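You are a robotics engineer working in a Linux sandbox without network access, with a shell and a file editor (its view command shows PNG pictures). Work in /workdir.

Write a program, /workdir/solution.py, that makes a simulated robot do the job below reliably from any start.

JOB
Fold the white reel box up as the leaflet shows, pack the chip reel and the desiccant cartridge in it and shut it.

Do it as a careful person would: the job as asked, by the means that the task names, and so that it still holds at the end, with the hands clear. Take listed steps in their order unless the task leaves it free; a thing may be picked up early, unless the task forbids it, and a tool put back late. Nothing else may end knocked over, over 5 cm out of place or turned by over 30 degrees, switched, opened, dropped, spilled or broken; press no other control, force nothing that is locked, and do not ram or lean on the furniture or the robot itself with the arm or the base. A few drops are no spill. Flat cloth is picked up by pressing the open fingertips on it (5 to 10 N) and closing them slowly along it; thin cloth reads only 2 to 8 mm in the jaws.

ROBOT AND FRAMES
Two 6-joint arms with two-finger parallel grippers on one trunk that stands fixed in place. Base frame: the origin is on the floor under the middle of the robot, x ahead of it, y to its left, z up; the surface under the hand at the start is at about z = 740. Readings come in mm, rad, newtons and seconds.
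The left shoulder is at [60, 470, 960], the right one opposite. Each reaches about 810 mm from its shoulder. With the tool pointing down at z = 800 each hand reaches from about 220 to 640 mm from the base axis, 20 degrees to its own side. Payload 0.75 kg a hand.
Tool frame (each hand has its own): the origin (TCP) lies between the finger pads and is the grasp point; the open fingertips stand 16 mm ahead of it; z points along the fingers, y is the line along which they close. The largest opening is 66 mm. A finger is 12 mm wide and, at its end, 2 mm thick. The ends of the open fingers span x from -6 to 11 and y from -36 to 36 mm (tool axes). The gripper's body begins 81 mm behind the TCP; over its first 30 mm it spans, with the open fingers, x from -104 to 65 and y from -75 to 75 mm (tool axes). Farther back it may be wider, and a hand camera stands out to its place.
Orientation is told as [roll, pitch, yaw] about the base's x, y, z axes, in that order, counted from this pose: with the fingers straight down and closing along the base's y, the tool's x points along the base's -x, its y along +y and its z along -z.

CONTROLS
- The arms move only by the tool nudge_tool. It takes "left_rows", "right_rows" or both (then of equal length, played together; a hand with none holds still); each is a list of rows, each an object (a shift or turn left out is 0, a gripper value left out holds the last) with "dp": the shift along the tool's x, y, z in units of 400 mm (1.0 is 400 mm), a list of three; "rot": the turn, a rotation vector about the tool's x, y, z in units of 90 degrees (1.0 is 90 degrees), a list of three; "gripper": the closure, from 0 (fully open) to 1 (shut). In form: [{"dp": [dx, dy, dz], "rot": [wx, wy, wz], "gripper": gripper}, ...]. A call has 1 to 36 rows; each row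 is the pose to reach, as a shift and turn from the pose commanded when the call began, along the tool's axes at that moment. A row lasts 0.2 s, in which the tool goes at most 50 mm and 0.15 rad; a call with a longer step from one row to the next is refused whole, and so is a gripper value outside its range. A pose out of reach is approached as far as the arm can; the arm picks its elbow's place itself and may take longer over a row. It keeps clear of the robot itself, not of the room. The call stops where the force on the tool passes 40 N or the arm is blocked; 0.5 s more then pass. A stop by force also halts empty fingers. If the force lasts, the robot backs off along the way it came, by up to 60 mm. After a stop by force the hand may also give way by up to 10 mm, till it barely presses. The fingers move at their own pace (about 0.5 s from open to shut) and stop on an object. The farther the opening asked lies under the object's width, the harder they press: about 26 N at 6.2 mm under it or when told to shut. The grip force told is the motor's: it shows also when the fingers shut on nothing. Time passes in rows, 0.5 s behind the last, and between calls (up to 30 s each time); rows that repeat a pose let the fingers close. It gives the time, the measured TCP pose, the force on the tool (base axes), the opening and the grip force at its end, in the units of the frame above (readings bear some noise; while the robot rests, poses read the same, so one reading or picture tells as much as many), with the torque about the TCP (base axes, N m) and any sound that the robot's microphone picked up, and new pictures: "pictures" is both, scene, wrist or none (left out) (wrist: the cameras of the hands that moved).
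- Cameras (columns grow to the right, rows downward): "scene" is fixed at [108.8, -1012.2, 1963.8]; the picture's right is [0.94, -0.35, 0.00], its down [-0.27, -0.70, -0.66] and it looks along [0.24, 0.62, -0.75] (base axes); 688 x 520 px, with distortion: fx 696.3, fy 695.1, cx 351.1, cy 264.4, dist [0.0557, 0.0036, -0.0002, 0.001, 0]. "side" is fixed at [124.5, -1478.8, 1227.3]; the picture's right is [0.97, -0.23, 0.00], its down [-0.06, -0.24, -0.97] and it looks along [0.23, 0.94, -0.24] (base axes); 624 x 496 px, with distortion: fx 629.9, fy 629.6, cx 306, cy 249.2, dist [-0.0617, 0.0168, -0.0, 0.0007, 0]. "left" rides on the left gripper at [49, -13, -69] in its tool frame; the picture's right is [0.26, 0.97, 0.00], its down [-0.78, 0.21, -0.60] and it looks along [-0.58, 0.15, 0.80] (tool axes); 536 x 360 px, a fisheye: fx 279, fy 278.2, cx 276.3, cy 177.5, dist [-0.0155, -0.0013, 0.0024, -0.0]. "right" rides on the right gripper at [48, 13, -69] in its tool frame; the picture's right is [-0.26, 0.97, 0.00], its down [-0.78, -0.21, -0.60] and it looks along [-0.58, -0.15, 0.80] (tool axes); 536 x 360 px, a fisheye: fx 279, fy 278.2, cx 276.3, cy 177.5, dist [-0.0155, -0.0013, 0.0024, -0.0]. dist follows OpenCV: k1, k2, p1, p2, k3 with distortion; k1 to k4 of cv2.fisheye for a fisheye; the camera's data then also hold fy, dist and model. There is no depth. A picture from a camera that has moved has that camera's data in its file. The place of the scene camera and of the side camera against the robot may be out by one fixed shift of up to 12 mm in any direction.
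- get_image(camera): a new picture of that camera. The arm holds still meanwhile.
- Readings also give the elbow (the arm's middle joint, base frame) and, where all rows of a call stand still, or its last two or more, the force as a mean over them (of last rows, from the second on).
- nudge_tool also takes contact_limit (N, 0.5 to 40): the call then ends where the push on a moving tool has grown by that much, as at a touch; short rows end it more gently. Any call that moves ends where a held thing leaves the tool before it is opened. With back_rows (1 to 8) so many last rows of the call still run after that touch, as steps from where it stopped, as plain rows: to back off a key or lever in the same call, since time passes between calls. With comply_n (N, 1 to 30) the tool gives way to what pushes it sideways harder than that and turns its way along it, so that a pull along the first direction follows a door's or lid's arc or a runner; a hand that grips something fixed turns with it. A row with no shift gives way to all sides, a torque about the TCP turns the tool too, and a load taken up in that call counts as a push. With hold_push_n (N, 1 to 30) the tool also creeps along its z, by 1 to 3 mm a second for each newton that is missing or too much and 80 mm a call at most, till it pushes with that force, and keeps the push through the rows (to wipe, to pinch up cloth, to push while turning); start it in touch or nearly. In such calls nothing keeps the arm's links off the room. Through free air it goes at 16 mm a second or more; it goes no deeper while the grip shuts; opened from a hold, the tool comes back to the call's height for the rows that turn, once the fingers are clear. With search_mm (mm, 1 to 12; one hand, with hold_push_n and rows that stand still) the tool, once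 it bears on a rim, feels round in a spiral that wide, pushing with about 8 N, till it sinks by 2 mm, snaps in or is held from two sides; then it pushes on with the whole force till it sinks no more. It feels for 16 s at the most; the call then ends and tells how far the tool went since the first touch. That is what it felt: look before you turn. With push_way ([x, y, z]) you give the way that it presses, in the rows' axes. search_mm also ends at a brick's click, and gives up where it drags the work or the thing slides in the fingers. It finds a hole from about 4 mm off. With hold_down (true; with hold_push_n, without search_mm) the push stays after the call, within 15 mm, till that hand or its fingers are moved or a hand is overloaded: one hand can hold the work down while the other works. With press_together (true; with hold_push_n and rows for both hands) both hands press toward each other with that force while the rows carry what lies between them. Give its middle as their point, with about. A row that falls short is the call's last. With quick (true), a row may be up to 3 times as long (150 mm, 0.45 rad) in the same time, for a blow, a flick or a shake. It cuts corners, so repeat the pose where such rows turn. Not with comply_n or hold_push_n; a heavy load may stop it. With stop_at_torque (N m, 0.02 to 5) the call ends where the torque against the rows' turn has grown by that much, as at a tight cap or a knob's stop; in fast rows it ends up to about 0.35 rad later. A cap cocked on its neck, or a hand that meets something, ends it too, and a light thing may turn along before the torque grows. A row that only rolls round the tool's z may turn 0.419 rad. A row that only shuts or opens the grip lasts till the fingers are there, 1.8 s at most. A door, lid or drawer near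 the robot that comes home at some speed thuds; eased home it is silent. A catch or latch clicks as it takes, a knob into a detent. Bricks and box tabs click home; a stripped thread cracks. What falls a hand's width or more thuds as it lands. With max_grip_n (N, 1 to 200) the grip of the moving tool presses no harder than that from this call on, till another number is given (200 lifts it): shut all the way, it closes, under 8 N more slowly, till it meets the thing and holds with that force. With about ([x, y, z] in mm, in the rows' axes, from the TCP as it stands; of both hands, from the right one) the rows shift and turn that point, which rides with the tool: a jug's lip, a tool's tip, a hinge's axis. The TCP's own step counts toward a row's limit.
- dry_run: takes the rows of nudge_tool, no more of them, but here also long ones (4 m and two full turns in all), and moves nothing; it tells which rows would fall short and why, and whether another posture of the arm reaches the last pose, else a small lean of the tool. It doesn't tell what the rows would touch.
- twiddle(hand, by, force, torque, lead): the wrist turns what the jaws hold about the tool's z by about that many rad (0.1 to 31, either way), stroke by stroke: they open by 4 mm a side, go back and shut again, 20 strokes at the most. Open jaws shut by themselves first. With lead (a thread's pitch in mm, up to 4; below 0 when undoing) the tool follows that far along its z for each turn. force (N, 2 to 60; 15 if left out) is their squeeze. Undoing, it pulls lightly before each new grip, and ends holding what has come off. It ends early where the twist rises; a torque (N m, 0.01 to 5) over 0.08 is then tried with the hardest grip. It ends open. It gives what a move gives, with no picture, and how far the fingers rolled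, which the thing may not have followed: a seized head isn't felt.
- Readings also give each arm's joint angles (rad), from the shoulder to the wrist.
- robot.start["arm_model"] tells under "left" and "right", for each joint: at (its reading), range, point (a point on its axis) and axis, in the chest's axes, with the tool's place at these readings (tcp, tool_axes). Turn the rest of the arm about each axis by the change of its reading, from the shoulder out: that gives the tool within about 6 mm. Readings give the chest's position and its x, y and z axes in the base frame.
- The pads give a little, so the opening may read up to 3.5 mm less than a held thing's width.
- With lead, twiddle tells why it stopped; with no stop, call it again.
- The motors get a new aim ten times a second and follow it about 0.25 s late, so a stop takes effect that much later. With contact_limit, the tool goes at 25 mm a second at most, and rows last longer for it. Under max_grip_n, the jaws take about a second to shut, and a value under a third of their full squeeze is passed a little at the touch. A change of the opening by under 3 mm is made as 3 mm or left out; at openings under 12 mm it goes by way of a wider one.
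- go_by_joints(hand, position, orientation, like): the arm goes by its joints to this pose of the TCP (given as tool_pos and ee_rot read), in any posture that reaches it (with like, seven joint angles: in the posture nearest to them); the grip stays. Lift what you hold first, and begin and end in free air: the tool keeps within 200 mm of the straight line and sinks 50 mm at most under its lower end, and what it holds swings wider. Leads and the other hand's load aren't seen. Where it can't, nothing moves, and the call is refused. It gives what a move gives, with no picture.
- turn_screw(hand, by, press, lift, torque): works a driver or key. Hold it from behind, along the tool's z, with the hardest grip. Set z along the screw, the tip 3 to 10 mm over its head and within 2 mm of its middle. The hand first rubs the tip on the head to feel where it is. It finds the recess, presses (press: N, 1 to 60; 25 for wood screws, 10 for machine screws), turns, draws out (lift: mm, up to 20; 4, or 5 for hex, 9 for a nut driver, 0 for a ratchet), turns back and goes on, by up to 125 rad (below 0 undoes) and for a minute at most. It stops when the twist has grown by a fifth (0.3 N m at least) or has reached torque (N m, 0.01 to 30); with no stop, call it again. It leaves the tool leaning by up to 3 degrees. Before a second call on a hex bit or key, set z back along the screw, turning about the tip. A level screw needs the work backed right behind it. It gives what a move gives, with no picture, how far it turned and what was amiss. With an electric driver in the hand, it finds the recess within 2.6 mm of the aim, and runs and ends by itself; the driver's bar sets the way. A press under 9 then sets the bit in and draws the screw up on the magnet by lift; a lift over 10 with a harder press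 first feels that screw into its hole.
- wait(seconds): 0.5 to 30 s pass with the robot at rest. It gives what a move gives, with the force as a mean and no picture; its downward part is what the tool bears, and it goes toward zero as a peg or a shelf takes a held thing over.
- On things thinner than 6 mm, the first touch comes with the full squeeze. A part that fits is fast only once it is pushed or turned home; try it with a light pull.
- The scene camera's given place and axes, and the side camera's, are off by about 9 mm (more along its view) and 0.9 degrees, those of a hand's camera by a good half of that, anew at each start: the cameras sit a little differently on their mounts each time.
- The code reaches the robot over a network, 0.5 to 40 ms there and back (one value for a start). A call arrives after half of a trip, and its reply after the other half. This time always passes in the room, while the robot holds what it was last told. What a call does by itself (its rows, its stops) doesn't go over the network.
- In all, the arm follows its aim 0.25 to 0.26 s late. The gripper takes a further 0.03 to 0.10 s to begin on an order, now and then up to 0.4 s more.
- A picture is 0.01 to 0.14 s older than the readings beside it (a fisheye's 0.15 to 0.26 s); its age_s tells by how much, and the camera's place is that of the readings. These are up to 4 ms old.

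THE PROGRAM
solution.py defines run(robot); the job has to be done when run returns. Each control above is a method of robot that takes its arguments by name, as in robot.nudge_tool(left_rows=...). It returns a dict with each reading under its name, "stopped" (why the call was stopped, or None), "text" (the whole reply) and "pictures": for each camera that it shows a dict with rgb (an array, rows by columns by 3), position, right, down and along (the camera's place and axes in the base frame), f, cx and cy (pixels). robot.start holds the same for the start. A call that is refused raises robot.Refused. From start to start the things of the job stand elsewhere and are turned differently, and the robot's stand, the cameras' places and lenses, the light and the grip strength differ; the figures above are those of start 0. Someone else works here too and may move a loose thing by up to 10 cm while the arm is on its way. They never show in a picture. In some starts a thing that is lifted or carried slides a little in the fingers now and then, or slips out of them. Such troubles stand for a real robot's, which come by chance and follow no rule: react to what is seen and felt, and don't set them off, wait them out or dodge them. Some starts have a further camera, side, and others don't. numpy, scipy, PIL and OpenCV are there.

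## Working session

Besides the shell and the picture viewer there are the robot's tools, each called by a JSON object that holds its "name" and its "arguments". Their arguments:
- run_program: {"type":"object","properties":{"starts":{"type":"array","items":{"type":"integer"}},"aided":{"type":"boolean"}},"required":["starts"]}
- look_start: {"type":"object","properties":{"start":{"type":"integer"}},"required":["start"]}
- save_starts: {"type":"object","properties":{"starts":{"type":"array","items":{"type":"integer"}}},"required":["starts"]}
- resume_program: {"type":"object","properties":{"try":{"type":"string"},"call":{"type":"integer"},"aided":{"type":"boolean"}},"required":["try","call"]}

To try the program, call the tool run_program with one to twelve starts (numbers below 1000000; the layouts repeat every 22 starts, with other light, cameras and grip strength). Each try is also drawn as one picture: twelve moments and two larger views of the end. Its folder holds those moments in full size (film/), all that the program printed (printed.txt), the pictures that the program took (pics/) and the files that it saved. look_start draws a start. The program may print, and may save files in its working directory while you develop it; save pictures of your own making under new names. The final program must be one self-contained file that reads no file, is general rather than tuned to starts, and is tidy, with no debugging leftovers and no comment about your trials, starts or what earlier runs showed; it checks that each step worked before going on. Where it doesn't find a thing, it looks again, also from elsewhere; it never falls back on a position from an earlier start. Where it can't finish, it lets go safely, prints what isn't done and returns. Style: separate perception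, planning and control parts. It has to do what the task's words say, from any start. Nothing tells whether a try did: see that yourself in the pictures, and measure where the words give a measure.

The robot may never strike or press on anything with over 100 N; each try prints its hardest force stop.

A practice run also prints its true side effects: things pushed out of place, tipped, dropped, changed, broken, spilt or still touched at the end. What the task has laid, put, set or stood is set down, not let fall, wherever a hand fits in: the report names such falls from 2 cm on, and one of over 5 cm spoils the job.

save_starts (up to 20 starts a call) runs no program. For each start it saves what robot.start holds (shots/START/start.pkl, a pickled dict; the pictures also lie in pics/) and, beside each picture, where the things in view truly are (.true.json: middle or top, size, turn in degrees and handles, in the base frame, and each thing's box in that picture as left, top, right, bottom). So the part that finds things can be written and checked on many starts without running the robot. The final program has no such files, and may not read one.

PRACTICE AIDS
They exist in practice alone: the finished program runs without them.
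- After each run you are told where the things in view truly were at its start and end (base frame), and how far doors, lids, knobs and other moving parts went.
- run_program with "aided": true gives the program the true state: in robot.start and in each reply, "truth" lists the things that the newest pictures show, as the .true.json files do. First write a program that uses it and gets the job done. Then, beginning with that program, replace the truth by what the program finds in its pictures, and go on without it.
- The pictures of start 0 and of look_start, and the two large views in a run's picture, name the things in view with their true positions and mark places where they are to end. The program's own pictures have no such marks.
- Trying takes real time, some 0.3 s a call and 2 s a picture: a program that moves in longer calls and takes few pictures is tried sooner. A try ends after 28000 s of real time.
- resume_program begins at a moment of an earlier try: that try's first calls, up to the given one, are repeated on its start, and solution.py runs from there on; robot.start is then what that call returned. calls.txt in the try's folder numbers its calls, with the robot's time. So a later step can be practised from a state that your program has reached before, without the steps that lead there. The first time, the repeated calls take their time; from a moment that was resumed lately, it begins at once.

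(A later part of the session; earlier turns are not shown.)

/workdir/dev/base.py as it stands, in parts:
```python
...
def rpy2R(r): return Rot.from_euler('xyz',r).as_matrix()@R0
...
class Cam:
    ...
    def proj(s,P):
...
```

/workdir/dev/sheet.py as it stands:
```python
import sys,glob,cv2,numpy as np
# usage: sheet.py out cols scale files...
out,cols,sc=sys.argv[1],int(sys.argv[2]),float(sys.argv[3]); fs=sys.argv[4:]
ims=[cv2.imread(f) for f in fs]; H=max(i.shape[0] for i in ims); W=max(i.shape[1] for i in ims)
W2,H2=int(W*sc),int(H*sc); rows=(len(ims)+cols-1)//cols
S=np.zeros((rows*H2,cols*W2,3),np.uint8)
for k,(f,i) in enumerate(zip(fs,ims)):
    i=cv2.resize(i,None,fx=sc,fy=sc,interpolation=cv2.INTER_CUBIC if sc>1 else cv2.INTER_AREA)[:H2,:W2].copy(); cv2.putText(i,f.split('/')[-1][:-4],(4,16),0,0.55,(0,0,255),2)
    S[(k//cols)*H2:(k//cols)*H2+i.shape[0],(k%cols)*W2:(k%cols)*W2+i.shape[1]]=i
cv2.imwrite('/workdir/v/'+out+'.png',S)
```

```bash
cd /workdir; cat > dev/model.py <<'EOF'
CARD = 3.0
def _mirror(outline): return [(-u, v) for u, v in outline][::-1]
def _symmetric(half): return half + _mirror(half)
_SIDE = [(106.5, -108.2), (158.1, -108.2), (158.1, 108.2), (106.5, 108.2)]
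_BACK_EAR = [(109.5, 108.2), (157, 108.2), (157, 147.5), (147, 166.5), (109.5, 166.5)]
_FRONT_EAR = [(109.5, -169.5), (147, -169.5), (157, -150.5), (157, -108.2), (109.5, -108.2)]
_WING = [(102, 166), (113, 170), (124, 181), (136, 197), (145.5, 215), (145.5, 352), (102, 369)]
# name: (parent, point on the crease, direction away from the crease, outline), all in the flat blank
PANELS = {
    'base': (None, None, None, _symmetric([(106.5, -111.6), (106.5, 111.6)])),
    'side+': ('base', (106.5, 0), (1, 0), _SIDE),
    'side-': ('base', (-106.5, 0), (-1, 0), _mirror(_SIDE)),
    'back ear+': ('side+', (0, 108.2), (0, 1), _BACK_EAR),
    'back ear-': ('side-', (0, 108.2), (0, 1), _mirror(_BACK_EAR)),
    'front ear+': ('side+', (0, -108.2), (0, -1), _FRONT_EAR),
    'front ear-': ('side-', (0, -108.2), (0, -1), _mirror(_FRONT_EAR)),
    'front': ('base', (0, -111.6), (0, -1), _symmetric([(108, -162.7), (108, -111.6)])),
    'top': ('front', (0, -162.7), (0, -1), _symmetric([(104, -169.2), (108, -162.7)])),
    'inner': ('top', (0, -169.2), (0, -1), _symmetric([(43, -221), (45, -224), (73, -224), (75, -221), (102, -221), (104, -169.2)])),
    'back': ('base', (0, 111.6), (0, 1), _symmetric([(108, 111.6), (108, 162.5)])),
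    'lid': ('back', (0, 162.5), (0, 1), _symmetric([(102, 162.5), (102, 375.6)])),
    'wing+': ('lid', (102, 0), (1, 0), _WING),
    'wing-': ('lid', (-102, 0), (-1, 0), _mirror(_WING)),
    'flap': ('lid', (0, 375.6), (0, 1), _symmetric([(99, 375.6), (86, 418.5)])),
}
def panel_frames(angles):
    """Rotation and shift of every panel, from flat-blank to box coordinates."""
    frames = {}
    for name, (parent, point, out, _) in PANELS.items():
        if parent is None:
            frames[name] = (np.eye(3), np.zeros(3)); continue
        R0, t0 = frames[parent]
        R = cv2.Rodrigues(np.array([out[1], -out[0], 0.]) * np.radians(angles.get(name, 0.)))[0]
        c = np.array([*point, CARD / 2])
        frames[name] = (R0 @ R, R0 @ (c - R @ c) + t0)
    return frames
def _inside(outline, pts, margin=0.):
    P = np.asarray(outline, float); Q = np.roll(P, -1, 0); x, y = pts[..., 0, None], pts[..., 1, None]
    cross = ((P[:, 1] > y) != (Q[:, 1] > y)) & (x < P[:, 0] + (y - P[:, 1]) * (Q[:, 0] - P[:, 0]) / (Q[:, 1] - P[:, 1] + 1e-9))
    return cross.sum(-1) % 2 == 1
def _edge_samples(spacing=5.):
    """Points on the cut edges of the blank with their outward normals, per panel."""
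    out = {}
    for name, (_, _, _, outline) in PANELS.items():
        P = np.array(outline, float); pts, nrm = [], []
        for a, b in zip(P, np.roll(P, -1, 0)):
            length = np.linalg.norm(b - a); n = max(1, int(length / spacing)); d = (b - a) / length
            if length < 6: continue
            pts += [a + d * length * (i + .5) / n for i in range(n)]; nrm += [(d[1], -d[0])] * n
        pts, nrm = np.array(pts), np.array(nrm)
        kin = [k for k, v in PANELS.items() if v[0] == name or k == PANELS[name][0]]
        cut = ~np.any([_inside(PANELS[k][3], pts + nrm * .5) for k in kin], 0)
        out[name] = (pts[cut], nrm[cut])
    return out
EDGES = _edge_samples()
EOF
cat > dev/vis0.py <<'EOF'
def sample(img, uv):
    sh=uv.shape[:-1]; m=uv.reshape(-1,2).astype(np.float32); n=len(m); pad=-n%1000
    m=np.vstack([m,np.zeros((pad,2),np.float32)]).reshape(-1,1000,2)
    o=cv2.remap(img,m,None,cv2.INTER_LINEAR,borderMode=cv2.BORDER_REPLICATE)
    return o.reshape(-1,*img.shape[2:])[:n].reshape(*sh,*img.shape[2:])
def visible_edges(frames, eye, reach=4.):
    """flat points, flat normals, panel index; those whose outside shows no coplanar card and that no panel hides"""
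    P,N,K=[],[],[]; names=list(PANELS)
    for k,name in enumerate(names):
        pts,nrm=EDGES[name]; R,t=frames[name]
        z=CARD if (R.T@(eye-t))[2]>CARD/2 else 0.
        P.append(np.c_[pts,np.full(len(pts),z)]); N.append(np.c_[nrm,np.zeros(len(pts))]); K.append(np.full(len(pts),k))
    P,N,K=np.vstack(P),np.vstack(N),np.concatenate(K)
    X=place(frames,P,K); Xo=place(frames,P+N*reach,K)
    hidden=np.zeros(len(P),bool); backed=np.zeros(len(P),bool)
    for k,name in enumerate(names):
        R,t=frames[name]; e=R.T@(eye-t); zf=CARD if e[2]>CARD/2 else 0.
        for Y,flag,lim in ((X,hidden,True),(Xo,backed,False)):
            d=(Y-t)@R-e; s=(zf-e[2])/np.where(abs(d[:,2])<1e-6,1e-6,d[:,2])
            hit=(s>0)&(K!=k)&_inside(PANELS[name][3],e[:2]+d[:,:2]*s[:,None])
            flag|=hit&((1-s)*np.linalg.norm(d,axis=1)>2) if lim else hit
    return P[~hidden],N[~hidden],K[~hidden],backed[~hidden]
def place(frames,P,K):
    R=np.array([f[0] for f in frames.values()])[K]; t=np.array([f[1] for f in frames.values()])[K]
    return np.einsum('nij,nj->ni',R,P)+t
def moved(cam,x,pivot):
    c=copy.copy(cam); R=cv2.Rodrigues(np.asarray(x[3:6],float))[0]; c.p=pivot+R@(cam.p-pivot)+x[:3]; c.R=cam.R@R.T; return c
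def fit_flat(cam,pivot,angles={},dbg=None,coarse=True):
    """cam in box coordinates; returns the correction x (shift, rotation about the pivot)"""
    rgb=cam.rgb.astype(np.float32); L=np.log(cv2.GaussianBlur(rgb[...,0]*.5+rgb[...,1]*.5,(0,0),.7)+12)
    H,W=L.shape
    dark=cv2.GaussianBlur(rgb.max(2),(0,0),1)<np.percentile(rgb.max(2),90)*.3
    bad=cv2.dilate(cv2.morphologyEx(dark.astype(np.uint8),cv2.MORPH_OPEN,np.ones((5,5))),np.ones((7,7))).astype(np.float32)
    frames=panel_frames(angles); P,N,K,backed=visible_edges(frames,cam.p); P,N,K=P[~backed],N[~backed],K[~backed]
    X=place(frames,P,K); T=place(frames,P+np.cross([0,0,1],N),K); O=place(frames,P+N,K)
    def geom(c):
        uv=c.proj(X); t=c.proj(T)-uv; n=np.c_[t[:,1],-t[:,0]]; n/=np.linalg.norm(n,axis=1,keepdims=True)+1e-9
        n*=np.sign(((c.proj(O)-uv)*n).sum(1))[:,None]
        ok=(uv[:,0]>6)&(uv[:,0]<W-7)&(uv[:,1]>6)&(uv[:,1]<H-7)&((X-c.p)@c.R[2]>20); return uv,n,ok
    x=np.zeros(6)
    if coarse:
        blue=(rgb[...,2]-rgb[...,0])/(rgb.sum(2)+30); mat=(blue>.08)&~dark; C=np.where(dark,0,np.where(mat,-1.,1.)).astype(np.float32); C=cv2.GaussianBlur(C,(0,0),3)
        best=-1e9
        for rz in np.radians([-6,-3,0,3,6]):
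          for rx in np.radians(np.arange(-7.5,7.6,1.5)):
            for ry in np.radians(np.arange(-7.5,7.6,1.5)):
                w=cam.R.T@[rx,ry,rz]; R=cv2.Rodrigues(w)[0]; xx=np.r_[(cam.p-pivot)-R@(cam.p-pivot),w]
                uv,n,ok=geom(moved(cam,xx,pivot)); s=(sample(C,uv[ok]-5*n[ok])-sample(C,uv[ok]+5*n[ok])).sum()
                if s>best: best,x=s,xx
    prior=1/np.array([12,12,12,.08,.08,.08])
    for rng in (14,10,7,4,3,3):
        c=moved(cam,x,pivot); uv,n,ok=geom(c); s=np.arange(-rng-1,rng+1.1,.5)
        line=uv[:,None]+n[:,None]*s[:,None]; prof=sample(L,line); d=prof[:,:-4]-prof[:,4:]; d[sample(bad,line)[:,2:-2]>.1]=0
        j=np.clip(d.argmax(1),1,d.shape[1]-2); i=np.arange(len(j)); a,b,e=d[i,j-1],d[i,j],d[i,j+1]
        off=s[j+2]+.5*np.clip(.5*(a-e)/np.minimum(a-2*b+e,-1e-6),-1,1); ok&=(b>.12)&(sample(bad,uv)<.1)
        J=np.stack([((moved(cam,x+dx,pivot).proj(X)-uv)*n).sum(1)/dx.sum() for dx in np.diag([.1,.1,.1,1e-3,1e-3,1e-3])],1)
        dx=np.zeros(6)
        for it in range(6):
            r=off-J@dx; w=ok/(1+(r/max(rng/5,.7))**2)**2*.1
            dx=np.linalg.solve(J.T@(J*w[:,None])+np.diag(prior**2),J.T@(w*off)-prior**2*x)
        x=x+dx
    r=off-J@dx; inl=ok&(abs(r)<1.5); cov=np.linalg.inv(J.T@(J*w[:,None])+np.diag(prior**2))
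    if dbg is not None:
        uv=moved(cam,x,pivot).proj(X); im=cv2.resize(cam.rgb[...,::-1],None,fx=2,fy=2)
        for p,o,k in zip(uv,ok,inl):
            if abs(p).max()<2000: cv2.circle(im,(int(p[0]*2+1),int(p[1]*2+1)),2,(0,255,0) if k else (0,0,255) if o else (255,0,255),-1)
        dbg.update(im=im,P=P,K=K,N=N,r=r,ok=ok,scale=((moved(cam,x,pivot).proj(O)-uv)*n).sum(1))
    return x,inl.sum(),ok.sum(),np.sqrt(np.mean(r[inl]**2)),np.sqrt(np.diag(cov))
EOF
cat > dev/an4.py <<'EOF'
import sys,copy; sys.path.insert(0,'/workdir/dev')
from base import *
for f in('mot','model','vis0'): exec(open(f'/workdir/dev/{f}.py').read())
np.set_printoptions(precision=1,linewidth=200)
def tobox(cam,c,yaw):
    Rb=Rot.from_euler('z',yaw,degrees=True).as_matrix(); cam=copy.copy(cam); cam.p=Rb.T@(cam.p-c); cam.R=cam.R@Rb; return cam,Rb
if __name__=='__main__':
  ALL=[]
  for s in sys.argv[1:]:
    rec,c,yaw=pickle.load(open(f'/workdir/runs/022_start{s}/rec.pkl','rb'))
    for k,r in enumerate(rec):
        if not isinstance(r['tag'],int): continue
        h=r['h']; cam,Rb=tobox(Cam(r['pic']),c,yaw); p=np.array(r['read'][h+'_tool_pos']); R=rpy2R(r['read'][h+'_ee_rot']); piv=Rb.T@(p+R@[0,0,16]-c)
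        d={}; t=time.time(); x,ni,no,rms,sd=fit_flat(cam,piv,dbg=d); cv2.imwrite(f'/tmp/f{s}_{h[0]}{r["tag"]}.png',d['im'])
        print(s,h[0],r['tag'],'dp',Rb@x[:3],'w',np.degrees(Rb@x[3:]),'wt',np.degrees(R.T@Rb@x[3:]),ni,no,'%.2f'%rms,sd[:3],'%.1fs'%(time.time()-t))
        d.pop('im'); ALL.append(dict(s=s,h=h,tag=r['tag'],p=p,R=R,dp=Rb@x[:3],w=Rb@x[3:],sd=sd,ni=ni,no=no,d=d))
  pickle.dump(ALL,open('/tmp/all.pkl','wb'))
EOF
python3 dev/an4.py 21 6 19 | cut -c1-130; python3 dev/sheet.py a 3 0.48 /tmp/f21_l{0,2,3,5,6,8}.png /tmp/f21_r{3,6,10}.png
```

```text
21 l 0 dp [ 2.4 -0.3  2.5] w [ 1.2 -2.7  1. ] wt [ 1.4  2.8 -0.5] 64 64 0.23 [8.2 5.6 5.1] 0.2s
21 l 1 dp [ 7.7  4.2 -0.6] w [ 1.3 -1.5 -0.1] wt [-1.2  1.6  0.4] 120 125 0.21 [3.6 4.2 1.2] 0.2s
21 l 2 dp [4.  2.5 2.5] w [ 1.5 -1.6 -0.5] wt [-1.1  1.7  0.9] 110 110 0.24 [5.9 3.1 3.6] 0.2s
21 l 3 dp [-0.3 -0.1  0.5] w [ 1.4 -1.9 -0.5] wt [-1.6  1.5  0.8] 100 101 0.24 [1.7 2.5 3.7] 0.2s
21 l 4 dp [-2.6 -6.6  2.9] w [ 1.2 -1.9 -0.8] wt [ 1.6 -1.3  1.2] 120 125 0.47 [1.6 1.3 3. ] 0.2s
21 l 5 dp [-2.6 -2.1  1.7] w [-0.4  0.2 -0.9] wt [-0.4  0.4  0.9] 39 52 0.24 [3.9 5.4 6.9] 0.2s
21 l 6 dp [-4.  -5.3  2.5] w [ 1.2 -0.4 -0.4] wt [ 0.2 -1.2  0.5] 55 59 0.46 [2.4 3.2 4.7] 0.2s
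21 l 7 dp [-0.8  2.2 -2.4] w [ 2.9 -0.4 -0.2] wt [-0.1  2.9  0.3] 108 111 0.39 [3.6 2.7 4.5] 0.2s
21 l 8 dp [-2.3 -3.5  2.5] w [ 0.6 -1.1 -1.5] wt [0.1 0.  1.9] 75 75 0.29 [7.3 2.5 2.8] 0.2s
21 l 9 dp [-8.1 -2.3  0.8] w [-0.2 -0.2 -3.6] wt [0.3 2.3 2.8] 74 74 0.27 [7.9 6.5 5.2] 0.2s
21 l 10 dp [-14.8   0.7  -2.1] w [ 2.   0.8 -1.9] wt [-2.   1.9  0.9] 118 122 0.31 [1.  0.8 2.1] 0.2s
21 l 11 dp [-1.3  3.3  0.3] w [ 0.9 -0.8 -1. ] wt [-0.6  0.5  1.4] 122 122 0.30 [4.8 3.4 1.5] 0.2s
21 r 0 dp [-2.1 -9.4 14. ] w [0.3 0.9 0.9] wt [ 0.3 -1.  -0.7] 140 140 0.21 [4.9 3.1 2.6] 0.2s
21 r 1 dp [-6.3 -2.9 12.5] w [1.5 1.3 1.4] wt [-1.3 -1.8 -1. ] 186 187 0.29 [4.3 3.  4.3] 0.2s
21 r 2 dp [-6.9 -2.4 13.5] w [1.2 1.3 0.9] wt [-1.2 -1.5 -0.6] 198 198 0.24 [3.  1.6 2.3] 0.2s
21 r 3 dp [-8.9  0.4 15.3] w [1.  0.9 0.2] wt [-1. -1. -0.] 195 200 0.32 [1.1 2.1 2.1] 0.2s
21 r 4 dp [1.1 0.8 6.3] w [-2.2 -1.3  1. ] wt [-1.2 -2.1 -1.3] 24 35 0.47 [5.7 5.2 8.8] 0.2s
21 r 5 dp [ 1.8 -1.7  8. ] w [-2.1 -0.7  1.5] wt [-0.5 -2.1 -1.7] 25 35 0.53 [4.5 3.8 7.8] 0.2s
21 r 6 dp [10.8 -2.4 11.1] w [-2.   0.2 -0.6] wt [-0.2 -2.   0.6] 59 64 0.40 [2.6 2.9 7. ] 0.2s
21 r 7 dp [-2.1  4.5  8.3] w [ 2.  -0.3  1. ] wt [-0.2 -2.  -1. ] 152 155 0.37 [3.2 8.8 3.5] 0.2s
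21 r 8 dp [4.  2.8 8.4] w [ 1.4 -3.1  0.2] wt [-2.9 -1.2 -1.3] 88 88 0.29 [8.6 8.5 8.8] 0.2s
21 r 9 dp [ -3.5 -11.8  10.3] w [0.2 0.6 0.1] wt [-0.2 -0.5  0.3] 160 160 0.27 [2.8 1.3 1.4] 0.2s
21 r 10 dp [ 1.3 -3.8 18.3] w [ 1.1 -1.6 -0.1] wt [-1.2 -1.2 -0.9] 151 158 0.36 [1.3 0.7 3.2] 0.2s
21 r 11 dp [-7.4 -0.3 14.2] w [1.3 0.8 0.9] wt [-1.6 -0.7 -0.2] 183 188 0.34 [3.3 1.6 1.6] 0.2s
6 l 0 dp [-2.7  0.4  5.4] w [-0.8  0.6  2.3] wt [-0.6 -0.2 -2.4] 109 109 0.26 [7.3 5.  3.5] 0.2s
6 l 1 dp [ 1.3 -2.3  5.2] w [-0.7  0.5  2.2] wt [ 0.  -0.6 -2.3] 133 133 0.21 [3.6 4.3 1. ] 0.2s
6 l 2 dp [ 0.1 -2.7  5.3] w [-0.5  0.5  2.2] wt [ 0.1 -0.3 -2.3] 129 129 0.26 [2.5 2.4 0.6] 0.2s
6 l 3 dp [ 1.3 -2.2  4.7] w [-0.4  0.4  2.4] wt [-0.1 -0.4 -2.5] 143 144 0.27 [1.2 2.1 2.8] 0.2s
6 l 4 dp [-0.5  5.8  2.7] w [0.  0.5 2.4] wt [ 0.   0.  -2.5] 107 114 0.42 [2.2 1.6 4.1] 0.2s
6 l 5 dp [0.4 5.4 2. ] w [-0.2  0.5  2.7] wt [ 0.1  0.3 -2.7] 59 65 0.46 [1.4 1.7 4.9] 0.2s
6 l 6 dp [0.5 3.6 1.4] w [-0.4  0.7  2.1] wt [ 0.3  0.5 -2.2] 64 68 0.33 [1.5 1.3 2.7] 0.2s
6 l 7 dp [3.  1.  5.7] w [-0.5  1.2  1.8] wt [ 0.3 -0.6 -2.1] 110 115 0.30 [3.4 2.7 3.6] 0.2s
6 l 8 dp [-0.3  2.2  4. ] w [-0.8  1.5  1.6] wt [-0.1 -0.3 -2.3] 97 97 0.25 [6.6 2.7 1.6] 0.2s
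6 l 9 dp [3.8 2.4 0.4] w [-0.3  0.7  2.5] wt [ 0.  -1.  -2.5] 70 70 0.31 [8.1 9.2 8.3] 0.2s
6 l 10 dp [5.3 4.  3.7] w [0.  1.2 2. ] wt [ 0.1 -0.4 -2.3] 103 107 0.27 [1.9 1.2 2.4] 0.2s
6 l 11 dp [4.3 1.1 5.9] w [-0.9  1.2  1.9] wt [ 0.5 -0.3 -2.3] 123 123 0.28 [5.4 3.1 1.7] 0.2s
6 r 0 dp [-3.4  7.1  1.3] w [ 2.2  0.4 -2.6] wt [ 1.8 -0.3  2.9] 190 191 0.24 [4.1 2.3 1.6] 0.2s
6 r 1 dp [4.4 6.1 1.6] w [ 1.8  0.2 -2.7] wt [ 0.3 -1.4  2.9] 227 227 0.21 [2.3 1.9 0.9] 0.2s
6 r 2 dp [4.8 5.6 1.3] w [ 1.6  0.2 -3. ] wt [ 0.3 -1.2  3.2] 223 224 0.22 [1.5 1.7 0.5] 0.2s
6 r 3 dp [5.1 4.7 2. ] w [ 1.3  0.4 -3.6] wt [ 0.2 -1.2  3.6] 221 224 0.26 [1.3 6.2 2.8] 0.2s
6 r 4 dp [-5.5  2.2 -0.1] w [ 0.6  1.6 -3.6] wt [0.9 0.4 3.8] 56 58 0.39 [4.1 4.3 7. ] 0.2s
6 r 5 dp [-6.1  0.4 -0.2] w [ 0.7  1.  -3.6] wt [0.3 0.6 3.8] 56 58 0.54 [2.1 2.7 5.9] 0.2s
6 r 6 dp [-4.1 -0.8  3.5] w [ 1.6  0.3 -2.7] wt [-0.7  1.6  2.7] 105 108 0.24 [1.6 1.8 2.7] 0.2s
6 r 7 dp [6.8 0.7 5.3] w [ 1.4 -0.1 -3.4] wt [ 1.4 -1.4  3.1] 162 168 0.30 [3.1 9.4 5.4] 0.2s
6 r 8 dp [ 2.1 -3.9 -2.5] w [ 1.5  1.1 -3.8] wt [-0.6 -1.1  4. ] 86 86 0.28 [8.3 8.5 8.5] 0.2s
6 r 9 dp [4.2 4.6 6.8] w [ 2.2  0.9 -3.1] wt [1.2 0.5 3.7] 172 172 0.25 [2.4 1.2 1. ] 0.2s
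6 r 10 dp [ 6.5 -7.3 -1.1] w [-0.   0.8 -3.8] wt [ 0.1 -1.8  3.4] 155 158 0.34 [1.1 0.6 2.8] 0.2s
6 r 11 dp [7.4 0.8 4. ] w [ 1.8  0.5 -3.5] wt [ 0.2 -1.1  3.8] 191 191 0.32 [3.2 1.5 1.5] 0.2s
19 l 0 dp [ 1.4 -0.2  1.3] w [-0.7 -0.2  0.7] wt [-0.7  0.3 -0.8] 57 60 0.31 [10.4  9.4 11.1] 0.2s
19 l 1 dp [ 3.5  7.7 10.2] w [ 0.6  0.2 -0.4] wt [0.2 0.5 0.4] 112 114 0.34 [7.3 5.7 4.9] 0.2s
19 l 2 dp [4.1 8.4 8.8] w [ 0.6  0.4 -0.5] wt [0.5 0.5 0.5] 111 111 0.31 [7.2 4.5 4.2] 0.2s
19 l 3 dp [1.6 5.4 6.6] w [ 0.8  0.  -0.2] wt [-0.   0.8  0.3] 106 110 0.38 [1.6 2.7 3.4] 0.2s
19 l 4 dp [-4.2 -1.8  3.9] w [ 1.6  0.6 -0.9] wt [-0.5 -1.7  0.8] 43 50 0.47 [3.8 4.2 9.4] 0.2s
19 l 5 dp [-3.4 -0.4  3.5] w [ 1.6  0.2 -0.6] wt [-0.1 -1.6  0.5] 15 22 0.43 [4.6 5.4 8.9] 0.2s
19 l 6 dp [-1.   0.5  0.7] w [ 0.6  0.  -0.7] wt [-0.3 -0.6  0.7] 37 48 0.29 [ 5.4  6.8 10.4] 0.2s
19 l 7 dp [3.8 2.7 2.5] w [ 0.1  0.6 -1.1] wt [0.9 0.2 0.7] 105 107 0.44 [4.4 8.9 8. ] 0.2s
19 l 8 dp [3.2 5.8 7.4] w [ 0.3 -0.1  0.7] wt [ 0.2  0.6 -0.4] 83 84 0.31 [7.5 2.5 2.8] 0.2s
19 l 9 dp [-0.2 -1.3  2.1] w [ 0.4 -0.3 -0.9] wt [-0.1  0.2  1. ] 67 73 0.30 [8.1 9.3 8. ] 0.2s
19 l 10 dp [-8.4 -0.7  4.5] w [-0.7  0.5 -1.4] wt [0.7 1.4 0.8] 114 119 0.29 [1.4 1.  2.5] 0.2s
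19 l 11 dp [-1.3 10.7  5.5] w [ 0.8  0.4 -0.4] wt [0.1 0.9 0.4] 130 133 0.33 [5.1 3.5 1.7] 0.2s
19 r 0 dp [0.2 2.1 8.4] w [-1.8 -2.5  0.4] wt [-2.   2.3 -1. ] 139 140 0.24 [4.4 2.6 1.9] 0.2s
19 r 1 dp [1.7 1.8 6.5] w [-1.6 -2.6  0.8] wt [ 1.9  2.1 -1.3] 165 167 0.29 [3.  2.6 1.6] 0.2s
19 r 2 dp [0.5 2.9 7.8] w [-1.6 -2.3  1.3] wt [ 1.6  2.  -1.8] 157 157 0.29 [3.3 2.4 2.9] 0.2s
19 r 3 dp [-1.6  1.   4.9] w [-1.5 -2.2  1.7] wt [ 1.7  1.8 -2.1] 136 140 0.29 [1.2 3.4 2.5] 0.2s
19 r 4 dp [0.1 2.9 6.9] w [-1.2 -1.2  1.1] wt [-0.8 -1.3 -1.3] 50 51 0.36 [4.2 4.3 7. ] 0.2s
19 r 5 dp [-2.2  2.6  9.3] w [-1.2 -1.5  1.6] wt [-1.  -1.3 -1.9] 54 56 0.40 [2.  2.7 5.9] 0.2s
19 r 6 dp [-3.5  0.2  5.1] w [-2.6 -1.6  1.3] wt [-0.7 -2.7 -1.7] 81 85 0.35 [2.4 2.4 3.8] 0.2s
19 r 7 dp [-1.4  2.4  3.1] w [-2.7 -1.4  1. ] wt [ 0.6  2.8 -1.3] 168 171 0.39 [2.3 2.8 4.7] 0.2s
19 r 8 dp [-3.2  2.8  0.5] w [-1.  -1.   2.7] wt [ 0.5  0.7 -2.9] 94 95 0.33 [8.5 5.1 8.6] 0.2s
19 r 9 dp [-7.3  2.2  5. ] w [-1.4 -2.   2.5] wt [-0.5  0.3 -3.4] 98 98 0.34 [3.3 1.8 2. ] 0.2s
19 r 10 dp [-9.  -3.9  2.7] w [-2.4 -0.3  2.4] wt [ 2.4  1.5 -1.8] 148 155 0.34 [1.  0.7 2.7] 0.2s
19 r 11 dp [-2.4  2.   5.4] w [-1.4 -2.1  1.4] wt [ 1.7  0.4 -2.3] 152 153 0.38 [4.1 2.7 2.2] 0.2s
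```

View /workdir/v/a.png

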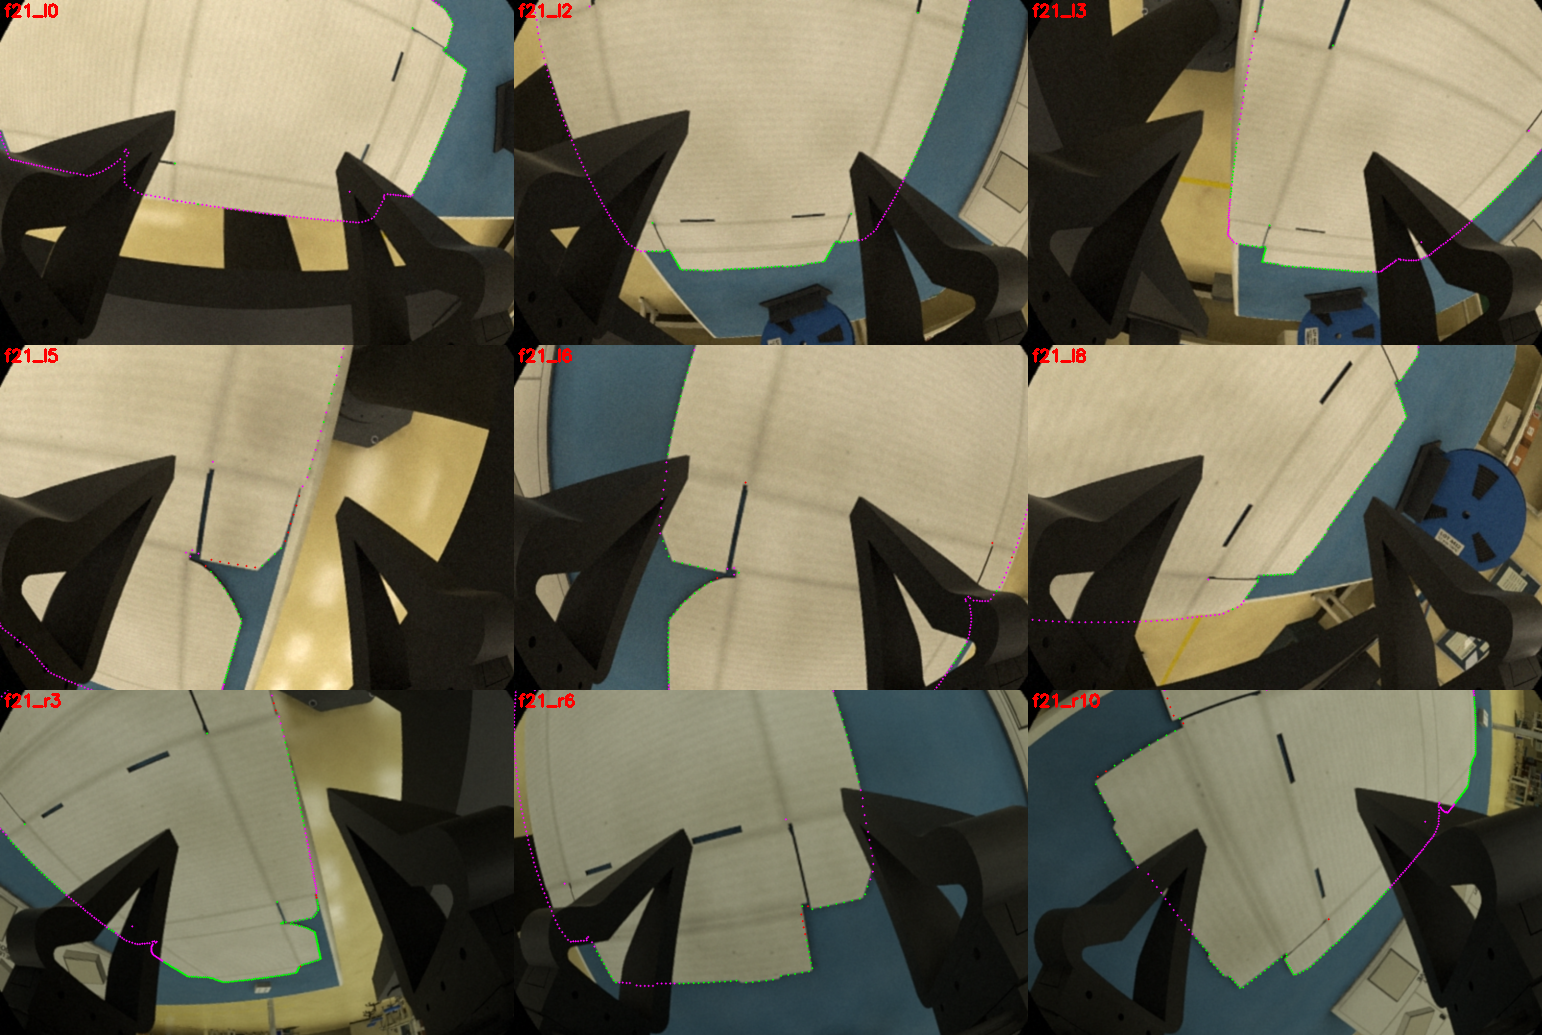

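```bash
cd /workdir; cat >> dev/model.py <<'EOF'
def _line_samples(spacing=6.):
    """Points along the creases and slots, which show as dark lines on the inner face."""
    lines = [('base', (s * 106.5, -100), (s * 106.5, 100), 0) for s in (1, -1)]
    lines += [('side' + c, (s * 114, v), (s * 153, v), 0) for s, c in ((1, '+'), (-1, '-')) for v in (108.2, -108.2)]
    lines += [('base', (-100, 111.6), (100, 111.6), 0), ('base', (-34, -111.6), (34, -111.6), 0), ('back', (-96, 162.5), (96, 162.5), 0), ('lid', (-94, 375.6), (94, 375.6), 0)]
    lines += [('lid', (s * 102, 176), (s * 102, 362), 0) for s in (1, -1)]
    lines += [('base', (s * 44, -107), (s * 74, -107), 1) for s in (1, -1)]
    out = []
    for name, a, b, strong in lines:
        a, b = np.array(a, float), np.array(b, float); length = np.linalg.norm(b - a); n = int(length / spacing); d = (b - a) / length
        out += [(*(a + d * length * (i + .5) / n), d[1], -d[0], list(PANELS).index(name), strong) for i in range(n)]
    return np.array(out)
LINES = _line_samples()
EOF
python3 - <<'EOF'
s=open('/workdir/dev/vis0.py').read()
s=s.replace("    X=place(frames,P,K); T=","    ne=len(P); Lz=np.zeros(len(LINES)); P=np.vstack([P,np.c_[LINES[:,:2],Lz+CARD]]); N=np.vstack([N,np.c_[LINES[:,2:4],Lz]]); K=np.r_[K,LINES[:,4].astype(int)]; isl=np.arange(len(P))>=ne\n    X=place(frames,P,K); T=")
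s=s.replace("uv,n,ok=geom(moved(cam,xx,pivot)); s=","uv,n,ok=geom(moved(cam,xx,pivot)); ok&=~isl; s=")
s=s.replace("        j=np.clip(d.argmax(1)","""        if rng<=7:
            # ridges: sampled in mm across the line, averaged along it
            Xl,Nl,Tl=X[isl],(O-X)[isl],(T-X)[isl]; sc=((c.proj(O)-uv)*n).sum(1)[isl]; sm=s[2:-2]/np.maximum(sc,.3)[:,None]
            def at(o): return np.mean([sample(L,c.proj(Xl[:,None]+Nl[:,None]*(sm+o)[...,None]+Tl[:,None]*t)) for t in(-2,0,2)],0)
            mid=(at(-1)+at(0)+at(1))/3; lo,hi=(at(-4)+at(-5))/2,(at(4)+at(5))/2; rd=(lo+hi)/2-mid
            rd[(abs(lo-hi)>.1)|(sample(bad,line[isl])[:,2:-2]>.1)|(sc<.45)[:,None]]=0; d[isl]=rd*5
        else: d[isl]=0
        j=np.clip(d.argmax(1)""")
s=s.replace("for rng in (14,10,7,4,3,3)","for rng in (14,10,7,7,4,3,3)").replace("**2)**2*.1","**2)**2*np.where(isl,.3,1)*.5").replace("dbg.update(im=im,","dbg.update(isl=isl,im=im,")
open('/workdir/dev/vis0.py','w').write(s)
EOF
python3 dev/an4.py 21 6 19 > /tmp/o.txt; cat > dev/an5.py <<'EOF'
import pickle,numpy as np,collections
A=pickle.load(open('/tmp/all.pkl','rb')); D=collections.defaultdict(list)
for a in A:
    d=a['d']
    for P,N,r,ok,sc,l in zip(d['P'],d['N'],d['r'],d['ok'],d['scale'],d['isl']):
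        if ok and sc>.9:
            n=N[:2]*[np.sign(P[0]) or 1,1]; u=abs(P[0]); 
            if l and (n[0]+n[1]<0): n=-n; r=-r
            D[(bool(l),round(n[0],2),round(n[1],2),round(u*n[0]+P[1]*n[1],1),int(P[1]>100)-int(P[1]<-100) if abs(n[0])>.99 and not l else 0)].append((r/sc,u,P[1]))
for k in sorted(D):
    v=np.array(D[k])
    if len(v)>8: print(k[0],'n(%.2f,%.2f) off %.1f'%k[1:4],'at %.0f,%.0f'%tuple(v[:,1:].mean(0)),len(v),'res %.2f'%np.median(v[:,0]),'sd %.2f'%v[:,0].std())
EOF
python3 dev/an5.py; awk '{print}' /tmp/o.txt | head -12 | cut -c1-130
```

```text
False n(-1.00,-0.00) off -109.5 at 110,-167 10 res -0.53 sd 0.15
False n(0.00,-1.00) off 108.2 at 109,-108 30 res 1.19 sd 0.68
False n(-0.00,-1.00) off 169.5 at 127,-170 90 res 0.13 sd 0.47
False n(-0.00,-1.00) off 221.0 at 58,-221 120 res -0.02 sd 0.15
False n(-0.00,-1.00) off 224.0 at 61,-224 47 res 0.02 sd 0.12
False n(-0.00,1.00) off 108.2 at 109,108 40 res 0.43 sd 0.61
False n(0.00,1.00) off 162.5 at 105,162 12 res 0.87 sd 0.39
False n(-0.00,1.00) off 166.5 at 130,166 71 res 0.13 sd 0.13
False n(0.34,-0.94) off -121.1 at 105,167 12 res -1.45 sd 0.13
False n(0.71,-0.71) off -40.3 at 119,176 56 res 0.15 sd 0.48
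False n(0.80,-0.60) off -9.4 at 130,189 74 res 0.28 sd 0.32
False n(0.85,-0.52) off 177.2 at 106,-166 10 res -1.45 sd 0.80
False n(0.88,-0.47) off 28.3 at 140,205 47 res -0.13 sd 0.22
False n(0.88,-0.47) off 209.0 at 152,-160 32 res -0.51 sd 0.29
False n(0.88,0.47) off 207.6 at 152,157 30 res -1.05 sd 0.16
False n(1.00,-0.04) off 110.5 at 103,-195 120 res 0.07 sd 0.31
False n(1.00,-0.00) off 102.0 at 102,165 12 res 1.25 sd 0.52
False n(1.00,-0.00) off 145.5 at 146,265 144 res 0.03 sd 0.12
False n(1.00,-0.00) off 157.0 at 157,-129 77 res -0.40 sd 0.38
False n(1.00,-0.00) off 157.0 at 157,126 68 res -0.84 sd 0.19
False n(1.00,-0.00) off 158.1 at 158,-103 12 res -0.05 sd 0.22
False n(1.00,-0.00) off 158.1 at 158,-6 499 res 0.02 sd 0.14
False n(1.00,-0.00) off 158.1 at 158,103 17 res -0.07 sd 0.12
True n(0.00,1.00) off -111.6 at 17,-112 234 res -0.08 sd 0.52
True n(-0.00,1.00) off -108.2 at 133,-108 169 res -0.25 sd 0.76
True n(-0.00,1.00) off -107.0 at 59,-107 170 res 1.26 sd 0.57
True n(-0.00,1.00) off 108.2 at 133,108 184 res -0.65 sd 0.74
True n(0.00,1.00) off 111.6 at 48,112 668 res 0.13 sd 0.54
True n(0.00,1.00) off 162.5 at 46,162 305 res -0.36 sd 0.30
True n(1.00,0.00) off 102.0 at 102,245 252 res -0.07 sd 0.36
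True n(1.00,-0.00) off 106.5 at 106,1 1084 res 0.07 sd 0.55
21 l 0 dp [ 6.2 -3.1  4.8] w [ 1.9 -2.3  0.5] wt [ 2.   2.2 -0. ] 190 190 0.43 [1.4 1.  0.6] 0.2s
21 l 1 dp [ 7.8  4.2 -0.5] w [ 1.3 -1.5 -0.1] wt [-1.1  1.6  0.4] 178 202 0.37 [1.5 1.6 0.6] 0.2s
21 l 2 dp [2.7 2.1 3.5] w [ 1.7 -1.7 -0.3] wt [-1.2  1.9  0.7] 170 178 0.30 [0.9 0.9 0.5] 0.2s
21 l 3 dp [1.7 4.4 2.3] w [ 1.3 -1.4 -0.8] wt [-1.1  1.4  1.1] 213 221 0.48 [0.7 0.6 1.2] 0.2s
21 l 4 dp [-2.5 -6.7  3.3] w [ 1.1 -1.9 -0.8] wt [ 1.6 -1.3  1.2] 221 229 0.54 [0.6 0.4 1. ] 0.2s
21 l 5 dp [-3.2 -7.2  4.6] w [ 0.4 -1.1 -1. ] wt [ 0.8 -0.4  1.2] 111 120 0.53 [0.9 0.9 1.4] 0.2s
21 l 6 dp [-4.3 -7.2  1.4] w [ 2.3 -1.  -0.1] wt [ 0.7 -2.4  0.4] 156 162 0.54 [0.5 0.5 0.7] 0.2s
21 l 7 dp [-0.7  3.6 -2.4] w [ 2.8 -0.4 -0.2] wt [-0.1  2.9  0.3] 188 195 0.45 [0.7 0.5 0.7] 0.2s
21 l 8 dp [-2.9 -4.3  3.3] w [ 1.  -1.2 -1.3] wt [0.3 0.3 2. ] 103 108 0.40 [2.5 0.8 1. ] 0.2s
21 l 9 dp [-13.4  -5.9   2.3] w [ 0.6 -0.6 -2. ] wt [-0.3  0.7  2.1] 131 140 0.34 [1.1 1.1 1.2] 0.2s
21 l 10 dp [-15.    0.7  -2.2] w [ 2.   0.7 -1.9] wt [-2.   1.9  0.9] 238 245 0.44 [0.3 0.3 0.7] 0.2s
21 l 11 dp [-2.6  2.7  0.6] w [ 1.1 -1.  -0.8] wt [-0.9  0.5  1.3] 199 200 0.37 [1.2 1.  0.5] 0.2s
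```

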